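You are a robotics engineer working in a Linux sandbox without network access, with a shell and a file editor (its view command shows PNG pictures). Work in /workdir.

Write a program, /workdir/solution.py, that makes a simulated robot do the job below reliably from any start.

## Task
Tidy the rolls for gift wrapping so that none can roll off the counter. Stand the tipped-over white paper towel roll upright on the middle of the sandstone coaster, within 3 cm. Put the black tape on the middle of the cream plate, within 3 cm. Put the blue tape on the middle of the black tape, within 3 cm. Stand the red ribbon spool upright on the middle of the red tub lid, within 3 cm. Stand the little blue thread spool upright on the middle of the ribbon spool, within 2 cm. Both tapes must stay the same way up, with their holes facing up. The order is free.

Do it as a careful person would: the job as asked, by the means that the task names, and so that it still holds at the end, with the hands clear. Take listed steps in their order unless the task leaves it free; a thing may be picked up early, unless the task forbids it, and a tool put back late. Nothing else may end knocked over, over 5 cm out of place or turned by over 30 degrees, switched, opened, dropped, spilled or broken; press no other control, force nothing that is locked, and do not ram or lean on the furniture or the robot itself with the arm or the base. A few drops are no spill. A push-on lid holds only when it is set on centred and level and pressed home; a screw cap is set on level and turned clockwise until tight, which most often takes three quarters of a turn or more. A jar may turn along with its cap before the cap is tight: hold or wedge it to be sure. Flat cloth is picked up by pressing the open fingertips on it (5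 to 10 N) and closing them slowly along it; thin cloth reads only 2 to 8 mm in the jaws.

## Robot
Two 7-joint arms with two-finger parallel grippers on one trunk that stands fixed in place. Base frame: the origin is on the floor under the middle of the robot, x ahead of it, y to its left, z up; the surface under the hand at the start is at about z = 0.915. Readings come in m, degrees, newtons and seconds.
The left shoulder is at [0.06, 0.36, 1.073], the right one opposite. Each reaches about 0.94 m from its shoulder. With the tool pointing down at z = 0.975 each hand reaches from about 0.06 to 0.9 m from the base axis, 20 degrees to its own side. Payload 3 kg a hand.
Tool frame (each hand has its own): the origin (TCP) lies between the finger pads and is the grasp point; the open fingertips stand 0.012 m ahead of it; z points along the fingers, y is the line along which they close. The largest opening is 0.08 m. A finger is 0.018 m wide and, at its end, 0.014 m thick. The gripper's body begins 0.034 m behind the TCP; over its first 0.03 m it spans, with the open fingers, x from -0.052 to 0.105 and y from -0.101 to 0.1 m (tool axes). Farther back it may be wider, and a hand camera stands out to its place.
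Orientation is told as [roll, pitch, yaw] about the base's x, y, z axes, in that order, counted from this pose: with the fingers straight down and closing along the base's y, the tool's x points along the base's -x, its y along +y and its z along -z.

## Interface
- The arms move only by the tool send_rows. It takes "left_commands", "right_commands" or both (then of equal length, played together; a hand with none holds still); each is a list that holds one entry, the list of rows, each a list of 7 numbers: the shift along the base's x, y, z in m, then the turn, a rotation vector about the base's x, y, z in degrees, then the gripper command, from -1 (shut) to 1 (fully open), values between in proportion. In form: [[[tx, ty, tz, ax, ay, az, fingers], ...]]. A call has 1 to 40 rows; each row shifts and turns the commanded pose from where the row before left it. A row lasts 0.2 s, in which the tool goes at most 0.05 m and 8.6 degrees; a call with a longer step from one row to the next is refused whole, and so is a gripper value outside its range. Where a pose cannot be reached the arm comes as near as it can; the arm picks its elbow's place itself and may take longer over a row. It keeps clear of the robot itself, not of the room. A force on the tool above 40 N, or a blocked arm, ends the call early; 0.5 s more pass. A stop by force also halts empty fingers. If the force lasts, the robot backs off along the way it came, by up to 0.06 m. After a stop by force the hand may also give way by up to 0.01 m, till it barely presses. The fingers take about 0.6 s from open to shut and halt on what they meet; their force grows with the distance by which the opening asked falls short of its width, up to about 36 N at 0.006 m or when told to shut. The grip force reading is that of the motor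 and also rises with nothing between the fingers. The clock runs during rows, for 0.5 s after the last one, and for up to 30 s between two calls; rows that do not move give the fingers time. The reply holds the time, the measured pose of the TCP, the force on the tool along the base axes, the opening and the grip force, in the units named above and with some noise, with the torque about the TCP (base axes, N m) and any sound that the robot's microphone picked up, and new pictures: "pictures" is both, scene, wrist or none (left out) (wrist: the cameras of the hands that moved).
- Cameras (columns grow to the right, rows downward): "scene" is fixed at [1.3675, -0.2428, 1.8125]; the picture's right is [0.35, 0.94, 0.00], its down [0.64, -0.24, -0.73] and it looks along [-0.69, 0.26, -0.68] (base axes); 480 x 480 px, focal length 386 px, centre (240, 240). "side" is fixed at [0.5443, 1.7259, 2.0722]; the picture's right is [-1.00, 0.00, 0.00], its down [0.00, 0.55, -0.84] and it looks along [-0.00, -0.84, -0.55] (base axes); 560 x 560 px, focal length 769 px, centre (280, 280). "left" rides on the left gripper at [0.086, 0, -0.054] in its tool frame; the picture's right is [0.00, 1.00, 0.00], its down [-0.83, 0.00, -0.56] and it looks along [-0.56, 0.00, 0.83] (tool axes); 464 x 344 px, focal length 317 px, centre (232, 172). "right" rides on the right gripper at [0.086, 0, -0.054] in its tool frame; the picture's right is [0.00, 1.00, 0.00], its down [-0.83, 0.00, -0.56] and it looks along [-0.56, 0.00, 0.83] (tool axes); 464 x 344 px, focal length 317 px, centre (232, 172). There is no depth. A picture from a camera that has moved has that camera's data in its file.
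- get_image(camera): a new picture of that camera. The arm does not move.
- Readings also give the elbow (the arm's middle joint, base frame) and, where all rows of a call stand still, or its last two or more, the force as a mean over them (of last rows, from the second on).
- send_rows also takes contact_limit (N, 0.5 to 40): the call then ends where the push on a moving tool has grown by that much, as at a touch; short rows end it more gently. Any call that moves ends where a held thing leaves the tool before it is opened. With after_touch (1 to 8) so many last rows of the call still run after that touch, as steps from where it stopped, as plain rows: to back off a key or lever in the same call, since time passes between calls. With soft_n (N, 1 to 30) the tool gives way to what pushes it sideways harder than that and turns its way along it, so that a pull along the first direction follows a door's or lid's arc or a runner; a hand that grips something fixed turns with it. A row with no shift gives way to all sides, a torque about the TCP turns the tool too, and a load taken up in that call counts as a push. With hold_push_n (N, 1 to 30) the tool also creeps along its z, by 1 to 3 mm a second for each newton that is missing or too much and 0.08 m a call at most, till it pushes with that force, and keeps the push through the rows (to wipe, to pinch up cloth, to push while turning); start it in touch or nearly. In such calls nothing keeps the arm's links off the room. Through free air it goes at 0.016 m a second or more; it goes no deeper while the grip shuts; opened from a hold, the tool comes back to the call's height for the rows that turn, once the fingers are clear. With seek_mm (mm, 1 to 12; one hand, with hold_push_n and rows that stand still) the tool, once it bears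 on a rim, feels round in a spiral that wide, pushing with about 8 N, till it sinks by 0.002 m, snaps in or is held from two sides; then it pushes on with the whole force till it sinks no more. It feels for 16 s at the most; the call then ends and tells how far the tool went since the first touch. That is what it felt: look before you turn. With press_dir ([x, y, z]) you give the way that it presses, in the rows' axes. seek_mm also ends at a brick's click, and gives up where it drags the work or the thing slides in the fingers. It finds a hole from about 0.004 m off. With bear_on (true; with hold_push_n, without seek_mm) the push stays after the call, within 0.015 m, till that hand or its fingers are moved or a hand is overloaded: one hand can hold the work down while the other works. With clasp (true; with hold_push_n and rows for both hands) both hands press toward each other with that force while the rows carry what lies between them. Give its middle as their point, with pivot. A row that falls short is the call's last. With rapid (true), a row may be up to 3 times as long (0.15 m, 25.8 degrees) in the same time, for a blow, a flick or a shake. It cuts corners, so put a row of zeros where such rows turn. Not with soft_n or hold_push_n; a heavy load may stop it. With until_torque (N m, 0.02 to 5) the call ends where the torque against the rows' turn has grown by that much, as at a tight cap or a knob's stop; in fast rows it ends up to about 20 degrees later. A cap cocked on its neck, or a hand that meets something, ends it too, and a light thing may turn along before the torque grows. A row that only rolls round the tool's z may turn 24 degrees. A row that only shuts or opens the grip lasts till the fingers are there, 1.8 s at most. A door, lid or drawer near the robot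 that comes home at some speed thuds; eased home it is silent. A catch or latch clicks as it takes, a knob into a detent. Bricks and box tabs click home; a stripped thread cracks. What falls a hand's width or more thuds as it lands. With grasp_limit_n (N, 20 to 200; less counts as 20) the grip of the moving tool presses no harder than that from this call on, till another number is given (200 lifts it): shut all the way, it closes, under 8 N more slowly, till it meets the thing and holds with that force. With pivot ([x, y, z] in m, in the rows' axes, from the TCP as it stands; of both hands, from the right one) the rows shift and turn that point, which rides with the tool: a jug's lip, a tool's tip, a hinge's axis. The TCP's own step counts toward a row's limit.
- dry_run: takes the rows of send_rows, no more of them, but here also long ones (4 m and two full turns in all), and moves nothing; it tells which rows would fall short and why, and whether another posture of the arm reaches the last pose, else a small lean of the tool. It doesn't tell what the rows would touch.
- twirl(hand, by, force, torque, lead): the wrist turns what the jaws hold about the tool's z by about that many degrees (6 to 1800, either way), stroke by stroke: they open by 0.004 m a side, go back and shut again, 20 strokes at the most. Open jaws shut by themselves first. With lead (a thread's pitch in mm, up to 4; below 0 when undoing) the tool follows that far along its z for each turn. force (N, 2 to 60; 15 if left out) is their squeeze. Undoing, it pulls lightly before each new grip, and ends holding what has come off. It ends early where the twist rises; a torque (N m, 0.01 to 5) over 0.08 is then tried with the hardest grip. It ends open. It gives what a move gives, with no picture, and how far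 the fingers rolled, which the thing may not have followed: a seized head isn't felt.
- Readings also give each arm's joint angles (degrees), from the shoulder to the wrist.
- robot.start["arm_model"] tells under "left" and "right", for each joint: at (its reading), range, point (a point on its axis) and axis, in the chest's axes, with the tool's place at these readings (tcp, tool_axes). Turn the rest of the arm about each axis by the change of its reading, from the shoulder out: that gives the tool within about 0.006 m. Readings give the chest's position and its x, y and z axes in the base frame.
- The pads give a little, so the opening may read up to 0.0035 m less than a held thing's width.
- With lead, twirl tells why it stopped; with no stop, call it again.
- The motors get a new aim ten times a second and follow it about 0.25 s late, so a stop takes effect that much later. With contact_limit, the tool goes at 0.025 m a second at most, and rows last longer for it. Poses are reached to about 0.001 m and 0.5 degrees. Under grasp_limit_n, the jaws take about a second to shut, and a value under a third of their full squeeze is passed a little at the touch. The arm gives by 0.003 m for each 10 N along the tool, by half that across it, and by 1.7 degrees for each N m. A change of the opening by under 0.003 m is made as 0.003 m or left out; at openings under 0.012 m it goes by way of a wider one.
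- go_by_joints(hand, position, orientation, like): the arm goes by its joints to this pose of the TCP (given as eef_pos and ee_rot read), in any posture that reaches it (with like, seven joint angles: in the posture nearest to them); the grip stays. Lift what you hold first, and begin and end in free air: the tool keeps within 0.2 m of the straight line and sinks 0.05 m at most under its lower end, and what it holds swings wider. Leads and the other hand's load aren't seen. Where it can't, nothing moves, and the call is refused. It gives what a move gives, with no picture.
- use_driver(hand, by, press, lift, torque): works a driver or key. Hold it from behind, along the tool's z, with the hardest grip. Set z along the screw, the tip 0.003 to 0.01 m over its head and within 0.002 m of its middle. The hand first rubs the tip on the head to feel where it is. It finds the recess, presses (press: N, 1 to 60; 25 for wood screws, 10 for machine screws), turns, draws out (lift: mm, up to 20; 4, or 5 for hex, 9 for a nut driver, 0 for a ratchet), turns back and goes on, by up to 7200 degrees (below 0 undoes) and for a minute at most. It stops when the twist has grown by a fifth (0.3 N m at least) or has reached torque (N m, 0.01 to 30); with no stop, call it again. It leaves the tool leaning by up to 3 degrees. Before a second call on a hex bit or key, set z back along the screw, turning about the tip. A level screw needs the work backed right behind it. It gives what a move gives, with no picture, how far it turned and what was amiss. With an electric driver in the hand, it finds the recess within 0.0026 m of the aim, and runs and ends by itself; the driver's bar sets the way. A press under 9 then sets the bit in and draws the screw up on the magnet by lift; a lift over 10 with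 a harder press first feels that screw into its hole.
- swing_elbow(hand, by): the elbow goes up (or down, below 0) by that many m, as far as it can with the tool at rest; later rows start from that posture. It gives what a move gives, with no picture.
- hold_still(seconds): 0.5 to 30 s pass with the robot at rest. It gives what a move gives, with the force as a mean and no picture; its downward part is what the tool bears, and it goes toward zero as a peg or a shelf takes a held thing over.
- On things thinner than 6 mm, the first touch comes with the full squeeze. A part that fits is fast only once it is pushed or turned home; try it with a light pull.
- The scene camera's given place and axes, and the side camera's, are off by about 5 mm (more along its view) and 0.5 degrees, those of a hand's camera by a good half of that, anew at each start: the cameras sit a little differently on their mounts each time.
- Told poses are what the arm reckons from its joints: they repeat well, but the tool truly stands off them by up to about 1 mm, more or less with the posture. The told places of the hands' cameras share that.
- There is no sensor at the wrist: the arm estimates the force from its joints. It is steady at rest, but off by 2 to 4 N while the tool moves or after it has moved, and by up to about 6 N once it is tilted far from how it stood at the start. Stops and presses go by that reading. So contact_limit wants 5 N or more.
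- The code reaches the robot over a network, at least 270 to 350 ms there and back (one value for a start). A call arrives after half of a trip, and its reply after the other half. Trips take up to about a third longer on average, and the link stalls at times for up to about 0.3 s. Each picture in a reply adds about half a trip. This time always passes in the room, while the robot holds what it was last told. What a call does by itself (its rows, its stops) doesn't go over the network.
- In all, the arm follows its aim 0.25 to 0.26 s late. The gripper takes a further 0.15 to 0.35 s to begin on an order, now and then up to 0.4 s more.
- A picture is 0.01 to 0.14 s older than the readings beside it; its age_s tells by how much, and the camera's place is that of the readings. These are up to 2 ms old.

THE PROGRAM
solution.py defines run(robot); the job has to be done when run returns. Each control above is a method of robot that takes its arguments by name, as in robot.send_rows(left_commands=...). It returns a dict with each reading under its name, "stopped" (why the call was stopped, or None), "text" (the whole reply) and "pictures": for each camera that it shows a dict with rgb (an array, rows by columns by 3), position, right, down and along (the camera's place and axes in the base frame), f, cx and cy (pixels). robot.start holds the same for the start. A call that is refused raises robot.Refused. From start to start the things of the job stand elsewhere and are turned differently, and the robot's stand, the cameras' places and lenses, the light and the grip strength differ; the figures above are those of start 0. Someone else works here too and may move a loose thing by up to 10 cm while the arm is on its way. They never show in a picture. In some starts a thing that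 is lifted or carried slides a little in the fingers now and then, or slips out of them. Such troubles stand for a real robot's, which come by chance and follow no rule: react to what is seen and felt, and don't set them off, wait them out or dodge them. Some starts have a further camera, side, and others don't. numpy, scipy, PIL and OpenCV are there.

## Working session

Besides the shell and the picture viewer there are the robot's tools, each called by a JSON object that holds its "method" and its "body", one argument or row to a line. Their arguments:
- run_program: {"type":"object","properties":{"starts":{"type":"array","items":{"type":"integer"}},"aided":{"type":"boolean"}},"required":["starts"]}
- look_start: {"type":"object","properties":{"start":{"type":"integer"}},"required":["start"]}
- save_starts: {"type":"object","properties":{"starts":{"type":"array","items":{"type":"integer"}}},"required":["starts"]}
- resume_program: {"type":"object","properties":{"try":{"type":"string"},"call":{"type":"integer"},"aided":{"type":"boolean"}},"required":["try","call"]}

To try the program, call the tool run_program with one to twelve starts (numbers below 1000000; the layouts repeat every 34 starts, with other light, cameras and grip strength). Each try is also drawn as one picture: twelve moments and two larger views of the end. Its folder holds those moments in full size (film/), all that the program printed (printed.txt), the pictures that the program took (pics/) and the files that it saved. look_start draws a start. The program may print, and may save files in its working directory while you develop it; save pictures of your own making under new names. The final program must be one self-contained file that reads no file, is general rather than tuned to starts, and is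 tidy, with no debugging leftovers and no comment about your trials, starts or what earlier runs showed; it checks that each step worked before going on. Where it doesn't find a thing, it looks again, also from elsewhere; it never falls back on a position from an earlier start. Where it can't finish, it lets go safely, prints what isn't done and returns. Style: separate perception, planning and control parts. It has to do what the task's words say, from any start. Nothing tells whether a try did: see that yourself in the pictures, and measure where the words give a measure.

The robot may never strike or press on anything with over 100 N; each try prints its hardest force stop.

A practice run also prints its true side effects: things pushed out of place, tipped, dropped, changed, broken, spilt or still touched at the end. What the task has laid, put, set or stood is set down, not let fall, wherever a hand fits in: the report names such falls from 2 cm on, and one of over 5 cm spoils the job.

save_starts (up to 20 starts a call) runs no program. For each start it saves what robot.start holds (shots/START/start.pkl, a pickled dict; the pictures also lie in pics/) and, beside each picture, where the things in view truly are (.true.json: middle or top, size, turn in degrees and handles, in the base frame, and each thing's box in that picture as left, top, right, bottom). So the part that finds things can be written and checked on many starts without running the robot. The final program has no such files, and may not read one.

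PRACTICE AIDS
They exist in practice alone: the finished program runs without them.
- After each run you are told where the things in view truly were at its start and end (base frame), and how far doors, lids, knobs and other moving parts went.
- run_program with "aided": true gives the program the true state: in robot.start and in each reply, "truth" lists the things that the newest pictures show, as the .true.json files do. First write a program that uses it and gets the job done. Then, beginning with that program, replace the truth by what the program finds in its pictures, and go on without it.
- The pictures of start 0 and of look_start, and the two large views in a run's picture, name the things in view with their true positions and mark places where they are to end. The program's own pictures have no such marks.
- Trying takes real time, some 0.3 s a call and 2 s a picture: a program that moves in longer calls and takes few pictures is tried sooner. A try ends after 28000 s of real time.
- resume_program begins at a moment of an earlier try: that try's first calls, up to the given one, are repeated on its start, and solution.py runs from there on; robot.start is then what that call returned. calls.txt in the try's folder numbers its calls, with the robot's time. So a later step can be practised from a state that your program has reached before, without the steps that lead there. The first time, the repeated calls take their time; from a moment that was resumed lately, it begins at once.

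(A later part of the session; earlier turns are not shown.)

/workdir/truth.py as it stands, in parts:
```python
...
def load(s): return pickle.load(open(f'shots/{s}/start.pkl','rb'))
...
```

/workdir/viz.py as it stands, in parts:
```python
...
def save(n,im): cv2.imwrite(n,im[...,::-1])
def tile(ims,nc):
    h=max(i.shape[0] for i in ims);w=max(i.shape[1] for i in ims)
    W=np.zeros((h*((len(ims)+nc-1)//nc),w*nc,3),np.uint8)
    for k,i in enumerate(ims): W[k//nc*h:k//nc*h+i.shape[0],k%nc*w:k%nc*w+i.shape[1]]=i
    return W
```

View /tmp/a.png

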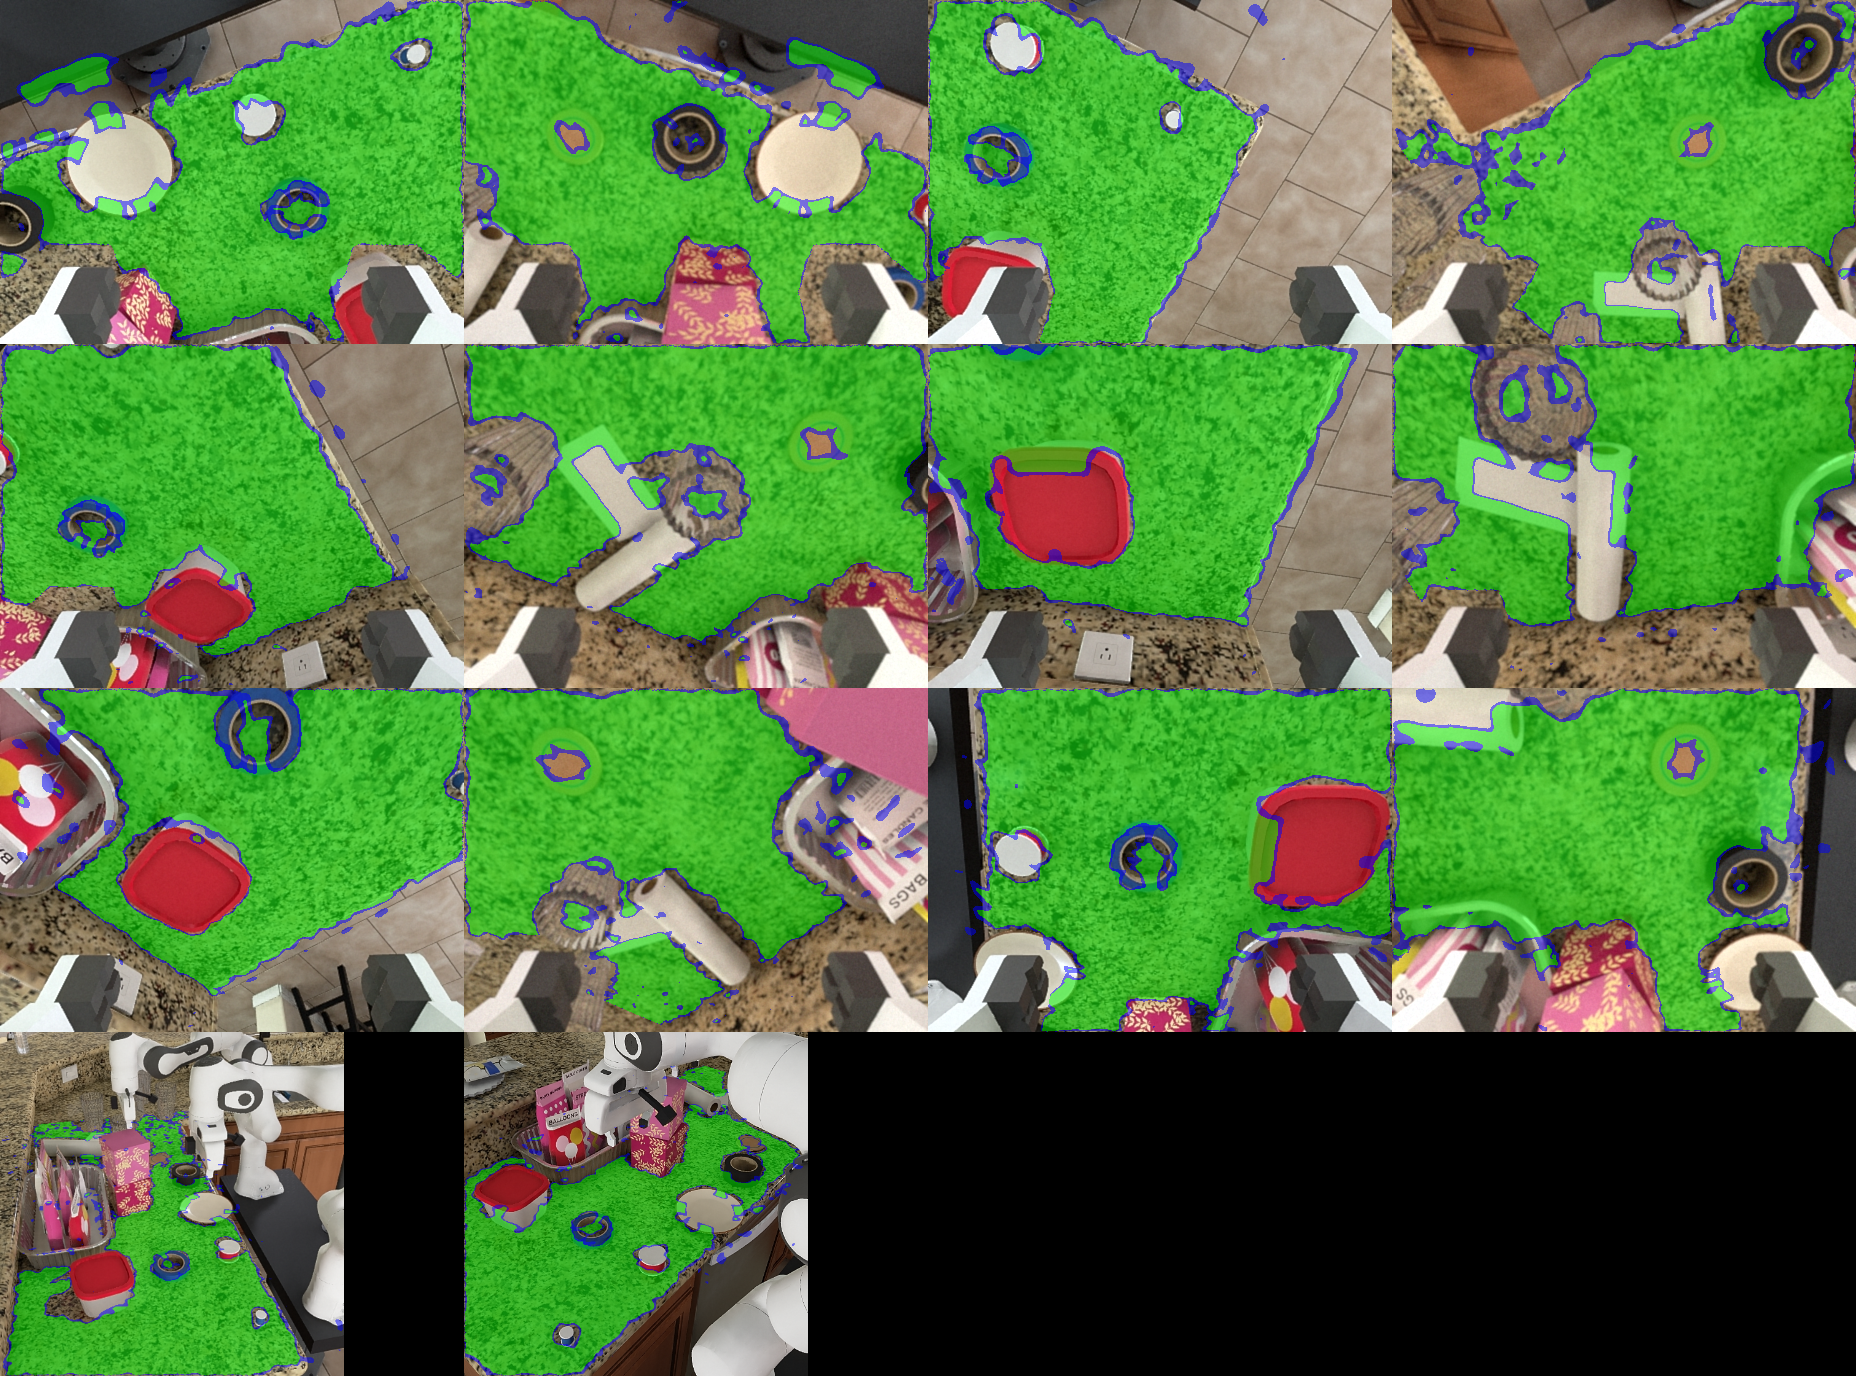

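```bash
cd /workdir && ls -la . src && cat src/a_common.py src/b_camera.py && cat build.sh
```

```text
.:
total 80
drwxr-xr-x  7 agent agent 4096 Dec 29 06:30 .
drwxr-xr-x 22 root  root  4096 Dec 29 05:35 ..
-rw-r--r--  1 agent agent 2020 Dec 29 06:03 base.py
-rw-r--r--  1 agent agent   28 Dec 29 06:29 build.sh
-rw-r--r--  1 agent agent  927 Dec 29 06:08 kin0.py
drwxr-xr-x  2 agent agent 4096 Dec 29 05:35 pics
drwxr-xr-x 16 agent agent 4096 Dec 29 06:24 runs
drwxr-xr-x 42 agent agent 4096 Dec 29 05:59 shots
-rw-r--r--  1 agent agent 9043 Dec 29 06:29 sol.py
-rw-r--r--  1 agent agent 2889 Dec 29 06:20 solution.py
drwxr-xr-x  2 agent agent 4096 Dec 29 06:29 src
drwxr-xr-x  3 agent agent 4096 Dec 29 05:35 start0
-rw-r--r--  1 agent agent  731 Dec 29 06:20 sv.py
-rw-r--r--  1 agent agent 1205 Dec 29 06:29 t_cal.py
-rw-r--r--  1 agent agent  515 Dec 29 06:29 t_cal2.py
-rw-r--r--  1 agent agent  914 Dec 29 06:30 t_carve.py
-rw-r--r--  1 agent agent  666 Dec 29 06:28 truth.py
-rw-r--r--  1 agent agent  772 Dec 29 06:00 viz.py

src:
total 20
drwxr-xr-x 2 agent agent 4096 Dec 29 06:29 .
drwxr-xr-x 7 agent agent 4096 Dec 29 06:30 ..
-rw-r--r-- 1 agent agent 2531 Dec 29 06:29 a_common.py
-rw-r--r-- 1 agent agent 6512 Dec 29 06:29 b_camera.py
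"""Tidy the gift-wrapping rolls: stand the paper towel roll on its coaster, stack the two tapes
on the plate and the two spools on the tub's lid.

The file has four parts: perception (what is where), planning (how to move), control (moving
the arms and feeling what happens) and the job, which ties them together and checks each step.
Lengths are in metres and places in the robot's base frame.
"""
import copy
import itertools
from dataclasses import dataclass, field, replace

import cv2
import numpy as np
from scipy import ndimage, optimize
from scipy.spatial.transform import Rotation

cv2.setNumThreads(1)

HANDS = ('left', 'right')
SIDE = {'left': 1, 'right': -1}
UP = np.array([0., 0., 1.])
TOOL_DOWN = np.diag([-1., 1., -1.])
COUNTER_Z = 0.915


def unit(v):
    return v / (np.linalg.norm(v, axis=-1, keepdims=True) + 1e-12)


def heading(degrees):
    """The level direction at this angle from the base's x."""
    return np.array([np.cos(np.radians(degrees)), np.sin(np.radians(degrees)), 0.])


def bearing(v):
    return float(np.degrees(np.arctan2(v[1], v[0])))


def turn(axis, degrees):
    return Rotation.from_rotvec(np.radians(degrees) * np.asarray(axis, float)).as_matrix()


def across(axis):
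    """Two directions at right angles to the axis and to each other."""
    first = unit(np.cross(axis, UP if abs(axis[2]) < 0.9 else [0., 1., 0.]))
    return first, np.cross(axis, first)


def gap(a, b):
    """The level distance between two points."""
    return float(np.hypot(a[0] - b[0], a[1] - b[1]))


@dataclass(frozen=True, eq=False)
class Pose:
    """The TCP's place and the tool's axes (as columns)."""
    p: np.ndarray
    R: np.ndarray

    @staticmethod
    def from_reading(position, angles):
        R = Rotation.from_euler('xyz', angles, degrees=True).as_matrix() @ TOOL_DOWN
        return Pose(np.array(position, float), R)

    def angles(self):
        return Rotation.from_matrix(self.R @ TOOL_DOWN).as_euler('xyz', degrees=True)

    def shifted(self, by):
        return Pose(self.p + by, self.R)

    def at_height(self, z):
        return Pose(np.array([self.p[0], self.p[1], z]), self.R)

    def to_base(self, points):
        return self.p + np.asarray(points) @ self.R.T

    def to_tool(self, points):
        return (np.asarray(points) - self.p) @ self.R

    def step_to(self, other):
        """The shift and the turn (a rotation vector in degrees) that lead to the other pose."""
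        return other.p - self.p, Rotation.from_matrix(other.R @ self.R.T).as_rotvec(degrees=True)


# ======================================================================================
# Perception: cameras
# ======================================================================================

class Grid:
    """Square cells over the part of the room in which the job is done."""
    LOW, HIGH = np.array([0.14, -0.90]), np.array([1.18, 0.86])

    def __init__(self, cell):
        self.cell = cell
        self.shape = tuple(np.round((self.HIGH - self.LOW) / cell).astype(int))

    def place(self, index):
        return self.LOW + np.asarray(index) * self.cell

    def index(self, points):
        return (np.asarray(points)[..., :2] - self.LOW) / self.cell


class Shot:
    """One picture with its camera. `usable` is False where the hand or its load is in the way."""

    def __init__(self, camera, picture):
        self.camera, self.rgb = camera, picture['rgb']
        self.origin = np.array(picture['position'], float)
        self.axes = unit(np.array([picture['right'], picture['down'], picture['along']], float))
        self.f = picture['f']
        self.centre = np.array([picture['cx'], picture['cy']]) - 0.5
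        self.usable = np.ones(self.rgb.shape[:2], np.uint8)
        self.colours = None

    def remounted(self, error):
        """This shot with the camera shifted (error[:3]) and turned (error[3:]) in its own axes."""
        shot = copy.copy(self)
        shot.origin = self.origin + error[:3] @ self.axes
        shot.axes = Rotation.from_rotvec(error[3:]).as_matrix().T @ self.axes
        return shot

    def project(self, points):
        local = (points - self.origin) @ self.axes.T
        return self.centre + self.f * local[..., :2] / np.maximum(local[..., 2:], 1e-3)

    def on_level(self, pixels, z):
        """Where the rays through these pixels meet the level z."""
        flat = (pixels - self.centre) / self.f
        rays = flat @ self.axes[:2] + self.axes[2]
        return self.origin + rays * (z - self.origin[2]) / np.minimum(rays[..., 2:], -1e-3)

    def hide(self, corners):
        """Mark the convex body with these corners as being in the way."""
        pixels = np.clip(self.project(corners), -4000, 4000).astype(np.int32)
        cv2.fillConvexPoly(self.usable, cv2.convexHull(pixels), 0)

    def homography(self, grid, z):
        """The map from the grid's (column, row) at the level z to pixels."""
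        lens = np.array([[self.f, 0, self.centre[0]], [0, self.f, self.centre[1]], [0, 0, 1]])
        plane = np.array([[0, grid.cell, 0], [grid.cell, 0, 0], np.r_[grid.LOW, z] - self.origin])
        return lens @ self.axes @ plane.T

    def from_above(self, image, grid, z):
        """An image of this camera as it would look from straight above if it lay at the level z."""
        H = self.homography(grid, z)
        flat = cv2.warpPerspective(image, H, grid.shape[::-1],
                                   flags=cv2.INTER_LINEAR | cv2.WARP_INVERSE_MAP)
        rows, columns = np.ogrid[:grid.shape[0], :grid.shape[1]]
        flat[H[2, 1] * rows < 0.01 - H[2, 2] - H[2, 0] * columns] = 0
        return flat

    def into_picture(self, image, grid, z):
        """The reverse of from_above."""
        return cv2.warpPerspective(image, self.homography(grid, z), self.rgb.shape[1::-1])


def speckles(shot, grid, z):
    """The counter's pattern as this shot shows it from above, and where the shot covers it."""
    grey = np.sqrt(cv2.cvtColor(shot.rgb, cv2.COLOR_RGB2GRAY).astype(np.float32))
    flat = shot.from_above(cv2.GaussianBlur(grey, (0, 0), 0.6), grid, z)
    covered = shot.from_above(shot.usable * np.uint8(255), grid, z) == 255
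    weight = covered.astype(np.float32)

    def smooth(sigma):
        return (cv2.GaussianBlur(flat * weight, (0, 0), sigma)
                / (cv2.GaussianBlur(weight, (0, 0), sigma) + 1e-6))
    return (smooth(0.7) - smooth(2.5)) * weight, covered


def match_speckles(shots, grid, half=9, reach=10):
    """Patches of the counter that two shots show: rows of (shot, place in it, shot, place)."""
    flats, covers = zip(*(speckles(shot, grid, COUNTER_Z) for shot in shots))
    square = np.ones((2 * half + 1,) * 2, np.uint8)
    covers = [cv2.erode(cover.astype(np.uint8), square) for cover in covers]
    wide, matches = half + reach, []
    for i, j in itertools.product(*(range(wide, n - wide, 2 * half) for n in grid.shape)):
        spot = np.r_[grid.place((i, j)), COUNTER_Z]
        seeing = sorted((k for k in range(len(shots)) if covers[k][i, j]),
                        key=lambda k: np.linalg.norm(shots[k].origin - spot))
        for a, b in itertools.product(seeing[:2], seeing[1:]):
            patch = flats[a][i - half:i + half + 1, j - half:j + half + 1]
            if a == b or patch.std() < 0.15:
                continue
            score = cv2.matchTemplate(flats[b][i - wide:i + wide + 1, j - wide:j + wide + 1],
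                                      patch, cv2.TM_CCOEFF_NORMED)
            _, best, _, (c, r) = cv2.minMaxLoc(score)
            if best > 0.7 and 0 < min(r, c) and max(r, c) < 2 * reach:
                peak = [n + (lo - hi) / (2 * (lo + hi - 2 * best) - 1e-9) for n, (lo, _, hi) in
                        ((r, score[r - 1:r + 2, c]), (c, score[r, c - 1:c + 2]))]
                matches.append([a, *spot[:2], b, *grid.place(np.add((i, j), peak) - reach)])
    return np.array(matches).reshape(-1, 6)


def calibrate(shots):
    """Find how each camera sits on its mount, from the counter's pattern in overlapping shots."""
    cameras = sorted({shot.camera for shot in shots})
    matches = match_speckles(shots, Grid(0.003))
    owner = matches[:, [0, 3]].astype(int)
    places = np.dstack([matches[:, [1, 4]], matches[:, [2, 5]], np.full(owner.shape, COUNTER_Z)])
    pixels = [shot.project(places[owner == k]) for k, shot in enumerate(shots)]
    spread = np.array([[0.003] * 3 + [0.005] * 3 if camera in HANDS else [0.007] * 3 + [0.009] * 3
                       for camera in cameras])

    def mounts(x):
        return dict(zip(cameras, x.reshape(-1, 6) * spread))

    def misfit(x):
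        errors, hits = mounts(x), np.empty_like(places)
        for k, shot in enumerate(shots):
            hits[owner == k] = shot.remounted(errors[shot.camera]).on_level(pixels[k], COUNTER_Z)
        return np.r_[(hits[:, 0, :2] - hits[:, 1, :2]).ravel() / 0.001, x]

    x = np.zeros(spread.size)
    for scale in (4., 1.):
        x = optimize.least_squares(misfit, x, loss='cauchy', f_scale=scale, max_nfev=15).x
    return mounts(x)
cat src/[a-z]_*.py > sol.py
```

```bash
cd /workdir && cat truth.py viz.py base.py kin0.py t_cal.py t_carve.py; cat solution.py
```

```text
import json,glob,pickle,numpy as np
def truth(s):
    T={}
    for f in sorted(glob.glob(f'shots/{s}/pics/*.true.json')):
        for t in json.load(open(f))['things']:
            k=t['name']
            if k in T and np.linalg.norm(np.array(T[k]['centre'])-t['centre'])>1e-4:
                k=k+'#%d'%int(t['centre'][2]*100)
            T.setdefault(k,dict(t,cams=[]))['cams'].append(f.split('_')[-1].split('.')[0])
    return T
def load(s): return pickle.load(open(f'shots/{s}/start.pkl','rb'))
def survey(s,run='005'):
    L=pickle.load(open(f'runs/{run}_start{s}/log.pkl','rb'))
    return L[0][1],[(h,r) for t,r in L if t=='survey' for h in ('left','right')]
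import numpy as np,cv2
from truth import *
def proj(p,P):
    d=np.asarray(P,float)-p['position']
    z=d@p['along']
    return np.stack([p['cx']+p['f']*(d@p['right'])/z,p['cy']+p['f']*(d@p['down'])/z],-1)
def ortho(p,z,x0,x1,y0,y1,res=0.002):
    xs=np.arange(x1,x0,-res); ys=np.arange(y1,y0,-res)
    X,Y=np.meshgrid(xs,ys,indexing='ij')
    uv=proj(p,np.stack([X,Y,np.full_like(X,z)],-1)).astype(np.float32)
    return cv2.remap(p['rgb'],uv[...,0]-.5,uv[...,1]-.5,cv2.INTER_LINEAR)
def save(n,im): cv2.imwrite(n,im[...,::-1])
def tile(ims,nc):
    h=max(i.shape[0] for i in ims);w=max(i.shape[1] for i in ims)
    W=np.zeros((h*((len(ims)+nc-1)//nc),w*nc,3),np.uint8)
    for k,i in enumerate(ims): W[k//nc*h:k//nc*h+i.shape[0],k%nc*w:k%nc*w+i.shape[1]]=i
    return W
import numpy as np, pickle
from scipy.spatial.transform import Rotation as Rot
DOWN=np.diag([-1.,1.,-1.])
def rot_of(rpy): return Rot.from_euler('xyz',rpy,degrees=True).as_matrix()@DOWN
def rpy_of(R): return Rot.from_matrix(R@DOWN).as_euler('xyz',degrees=True)
def rz(a): return Rot.from_euler('z',a,degrees=True).as_matrix()
def ry(a): return Rot.from_euler('y',a,degrees=True).as_matrix()
def rx(a): return Rot.from_euler('x',a,degrees=True).as_matrix()
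class X:
    def __init__(s,robot):
        s.r=robot; s.last=robot.start; s.g={'left':1,'right':1}; s.log=[('start',robot.start)]
    def pose(s,h): return np.array(s.last[h+'_eef_pos']),rot_of(s.last[h+'_ee_rot'])
    def note(s,tag,r):
        s.last=r; s.log.append((tag,r)); return r
    def rows(s,h,p,R,step=0.04,turn=7):
        p0,R0=s.pose(h); dp=np.array(p)-p0; w=Rot.from_matrix(R@R0.T).as_rotvec(degrees=True)
        n=int(max(1,np.ceil(np.linalg.norm(dp)/step),np.ceil(np.linalg.norm(w)/turn)))
        return [[*(dp/n),*(w/n),s.g[h]]]*n
    def move(s,h,p,R,tag='',step=0.04,turn=7,pics=None,**k):
        rows=s.rows(h,p,R,step,turn)
        for i in range(0,len(rows),40):
            kk=dict(k)
            if pics and i+40>=len(rows): kk['pictures']=pics
            r=s.note(tag,s.r.send_rows(**{h+'_commands':[rows[i:i+40]]},**kk))
            if r['stopped']: break
        pp,RR=s.pose(h)
        print(tag,h,'t',r['time_s'],'err',np.round(pp-p,4),np.round(Rot.from_matrix(RR@R.T).as_rotvec(degrees=True),1),'q',r[h+'_joint angles'],'F',r[h+'_force'],'w',r[h+'_grip_width'],r[h+'_grasp_force'],r['stopped'])
        return r
    def grip(s,h,g,tag='grip',n=1,**k):
        s.g[h]=g
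        r=s.note(tag,s.r.send_rows(**{h+'_commands':[[[0,0,0,0,0,0,g]]*n]},**k))
        print(tag,h,'t',r['time_s'],'F',r[h+'_force'],'w',r[h+'_grip_width'],r[h+'_grasp_force'],r['stopped'])
        return r
    def pic(s,c,tag=''):
        r=s.r.get_image(camera=c); s.log.append((tag,r)); return r
    def dump(s): pickle.dump(s.log,open('log.pkl','wb'))
from base import *
class Chain:
    def __init__(s,m,chest):
        s.q0=np.radians(m['at']); s.lim=np.radians(m['range']); s.pt=np.array(m['point'])+chest; s.ax=np.array(m['axis']); s.ax/=np.linalg.norm(s.ax,axis=1)[:,None]
        s.p=np.array(m['tcp'])+chest; s.R=Rot.from_matrix(np.array(m['tool_axes']).T).as_matrix()
    def fk(s,q):
        R=np.eye(3);t=np.zeros(3);P=[];A=[]
        Rs=Rot.from_rotvec(s.ax*(q-s.q0)[:,None]).as_matrix()
        for i in range(7):
            P.append(R@s.pt[i]+t);A.append(R@s.ax[i])
            t=t+R@(s.pt[i]-Rs[i]@s.pt[i]);R=R@Rs[i]
        return R@s.p+t,R@s.R,np.array(P),np.array(A)
    def step(s,q,p,R,W=np.ones(7),it=3):
        for _ in range(it):
            pp,RR,P,A=s.fk(q)
            J=np.vstack([np.cross(A,pp-P).T,A.T])*W
            e=np.r_[p-pp,Rot.from_matrix(R@RR.T).as_rotvec()]
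            q=q+W*(J.T@np.linalg.solve(J@J.T+1e-5*np.eye(6),e))
        return q
from sol import *
from truth import *
import time
np.set_printoptions(precision=1,suppress=True,linewidth=200)
def fingers(shot,pose,w):
    for s in (1,-1):
        c=[[x,s*(w/2+y),z] for x in (-.012,.012) for y,z in ((-.002,.014),(.017,.014),(-.002,-.008),(.005,-.034),(.03,-.034),(.03,-.018))]
        shot.hide(pose.to_base(c))
def shots_of(s,run='005'):
    st,V=survey(s,run); out=[]
    for h,r in V:
        sh=Shot(h,r['pictures'][h]); fingers(sh,Pose.from_reading(r[h+'_eef_pos'],r[h+'_ee_rot']),r[h+'_grip_width']); out.append(sh)
    for c in ('scene','side'):
        if c in st['pictures']: out.append(Shot(c,st['pictures'][c]))
    return out
if __name__=='__main__':
  res={}
  for s in range(1,13):
    S=shots_of(s); t=time.time(); m=calibrate(S); t=time.time()-t
    S2=[x.remounted(m[x.camera]) for x in S]
    M0=match_speckles(S,Grid(0.003));M=match_speckles(S2,Grid(0.003))
    e=lambda M:np.percentile(np.hypot(M[:,1]-M[:,4],M[:,2]-M[:,5]),[50,90])*1000
    print(s,'%.1fs'%t,len(M0),len(M),e(M0),e(M),[(M[:,3]==k).sum().item() for k in (12,13)],{k:np.r_[v[:3]*1000,np.degrees(v[3:])] for k,v in m.items() if k in HANDS})
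    res[s]=S2
  pickle.dump(res,open('/tmp/cal.pkl','wb'))
from t_cal import *
from viz import save,tile
import sys
R=pickle.load(open('/tmp/cal.pkl','rb'))
def bare(S,grid,sig=2.5,thr=0.75):
    fl,cv=zip(*(speckles(s,grid,COUNTER_Z) for s in S))
    G=lambda a:cv2.GaussianBlur(a,(0,0),sig)
    en=[np.sqrt(G(f*f)+0.003) for f in fl]
    best=np.zeros((len(S),)+grid.shape,np.float32)
    for a,b in itertools.combinations(range(len(S)),2):
        n=G(fl[a]*fl[b])/(en[a]*en[b])*(cv[a]&cv[b])
        best[a]=np.maximum(best[a],n);best[b]=np.maximum(best[b],n)
    return best
if __name__=='__main__':
  s=int(sys.argv[1]);S=R[s];g=Grid(0.003);t=time.time()
  best=bare(S,g);print(time.time()-t)
  ims=[]
  for k,sh in enumerate(S):
    m=sh.into_picture(best[k],g,COUNTER_Z)
    im=sh.rgb.copy(); im[m>0.8]=im[m>0.8]*0.5+[0,127,0]; w=(m>0.65)&(m<=0.8); im[w]=im[w]*0.5+[0,0,127]
    ims.append(im if k<12 else cv2.resize(im,(344,344)))
  save('/tmp/a.png',tile(ims,4))
import numpy as np, pickle
from scipy.spatial.transform import Rotation as Rot
DOWN=np.diag([-1.,1.,-1.])
def rot_of(rpy): return Rot.from_euler('xyz',rpy,degrees=True).as_matrix()@DOWN
def rpy_of(R): return Rot.from_matrix(R@DOWN).as_euler('xyz',degrees=True)
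def rz(a): return Rot.from_euler('z',a,degrees=True).as_matrix()
def ry(a): return Rot.from_euler('y',a,degrees=True).as_matrix()
def rx(a): return Rot.from_euler('x',a,degrees=True).as_matrix()
class X:
    def __init__(s,robot):
        s.r=robot; s.last=robot.start; s.g={'left':1,'right':1}; s.log=[('start',robot.start)]
    def pose(s,h): return np.array(s.last[h+'_eef_pos']),rot_of(s.last[h+'_ee_rot'])
    def note(s,tag,r):
        s.last=r; s.log.append((tag,r)); return r
    def rows(s,h,p,R,step=0.04,turn=7):
        p0,R0=s.pose(h); dp=np.array(p)-p0; w=Rot.from_matrix(R@R0.T).as_rotvec(degrees=True)
        n=int(max(1,np.ceil(np.linalg.norm(dp)/step),np.ceil(np.linalg.norm(w)/turn)))
        return [[*(dp/n),*(w/n),s.g[h]]]*n
    def move(s,h,p,R,tag='',step=0.04,turn=7,pics=None,**k):
        rows=s.rows(h,p,R,step,turn)
        for i in range(0,len(rows),40):
            kk=dict(k)
            if pics and i+40>=len(rows): kk['pictures']=pics
            r=s.note(tag,s.r.send_rows(**{h+'_commands':[rows[i:i+40]]},**kk))
            if r['stopped']: break
        pp,RR=s.pose(h)
        print(tag,h,'t',r['time_s'],'err',np.round(pp-p,4),np.round(Rot.from_matrix(RR@R.T).as_rotvec(degrees=True),1),'q',r[h+'_joint angles'],'F',r[h+'_force'],'w',r[h+'_grip_width'],r[h+'_grasp_force'],r['stopped'])
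        return r
    def grip(s,h,g,tag='grip',n=1,**k):
        s.g[h]=g
        r=s.note(tag,s.r.send_rows(**{h+'_commands':[[[0,0,0,0,0,0,g]]*n]},**k))
        print(tag,h,'t',r['time_s'],'F',r[h+'_force'],'w',r[h+'_grip_width'],r[h+'_grasp_force'],r['stopped'])
        return r
    def pic(s,c,tag=''):
        r=s.r.get_image(camera=c); s.log.append((tag,r)); return r
    def dump(s): pickle.dump(s.log,open('log.pkl','wb'))
import time
SV=[(0.38,0.21,1.40,20,-20),(0.36,0.50,1.40,15,25),(0.50,0.62,1.34,0,-35),(0.64,0.46,1.30,5,10),(0.58,0.24,1.33,0,50),(0.56,0.40,1.32,10,-80)]
def both(x,PL,PR,tag,**k):
    t=time.time()
    n=max(len(x.rows('left',*PL,step=0.045,turn=8)),len(x.rows('right',*PR,step=0.045,turn=8)))
    cmd={}
    for h,P in (('left',PL),('right',PR)):
        r=x.rows(h,*P); tot=np.sum(r,0)[:6]
        cmd[h+'_commands']=[[[*(tot/n),1]]*n]
    r=x.note(tag,x.r.send_rows(**cmd,**k)); print(tag,n,r['time_s'],r['stopped'],'wall',time.time()-t,time.time())
def run(robot):
    x=X(robot)
    try:
        up=lambda h:(np.r_[x.pose(h)[0][:2]-[0.03,0],1.32],DOWN)
        both(x,up('left'),up('right'),'up')
        for a,b,c,pi,ya in SV:
            both(x,([a,b,c],rot_of([0,pi,ya])),([a,-b,c],rot_of([0,pi,-ya])),'survey',pictures='wrist')
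    finally:
        x.dump()
```

View /workdir/start0/pics/000_scene.png

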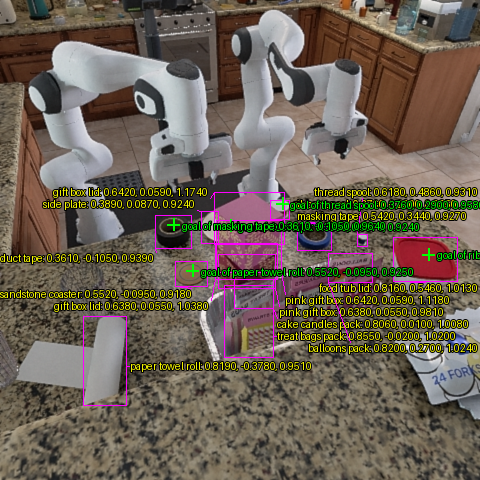

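```bash
cd /workdir && ls /tmp/cal.pkl; cat > t_v.py <<'E'
from t_cal import *
from viz import save,tile
import sys
R=pickle.load(open('/tmp/cal.pkl','rb'))
S=R[int(sys.argv[1])]
save('/tmp/a.png',tile([s.rgb if k<12 else cv2.resize(s.rgb,(344,344)) for k,s in enumerate(S)],4))
E
python t_v.py 7
```

```text
/tmp/cal.pkl
```

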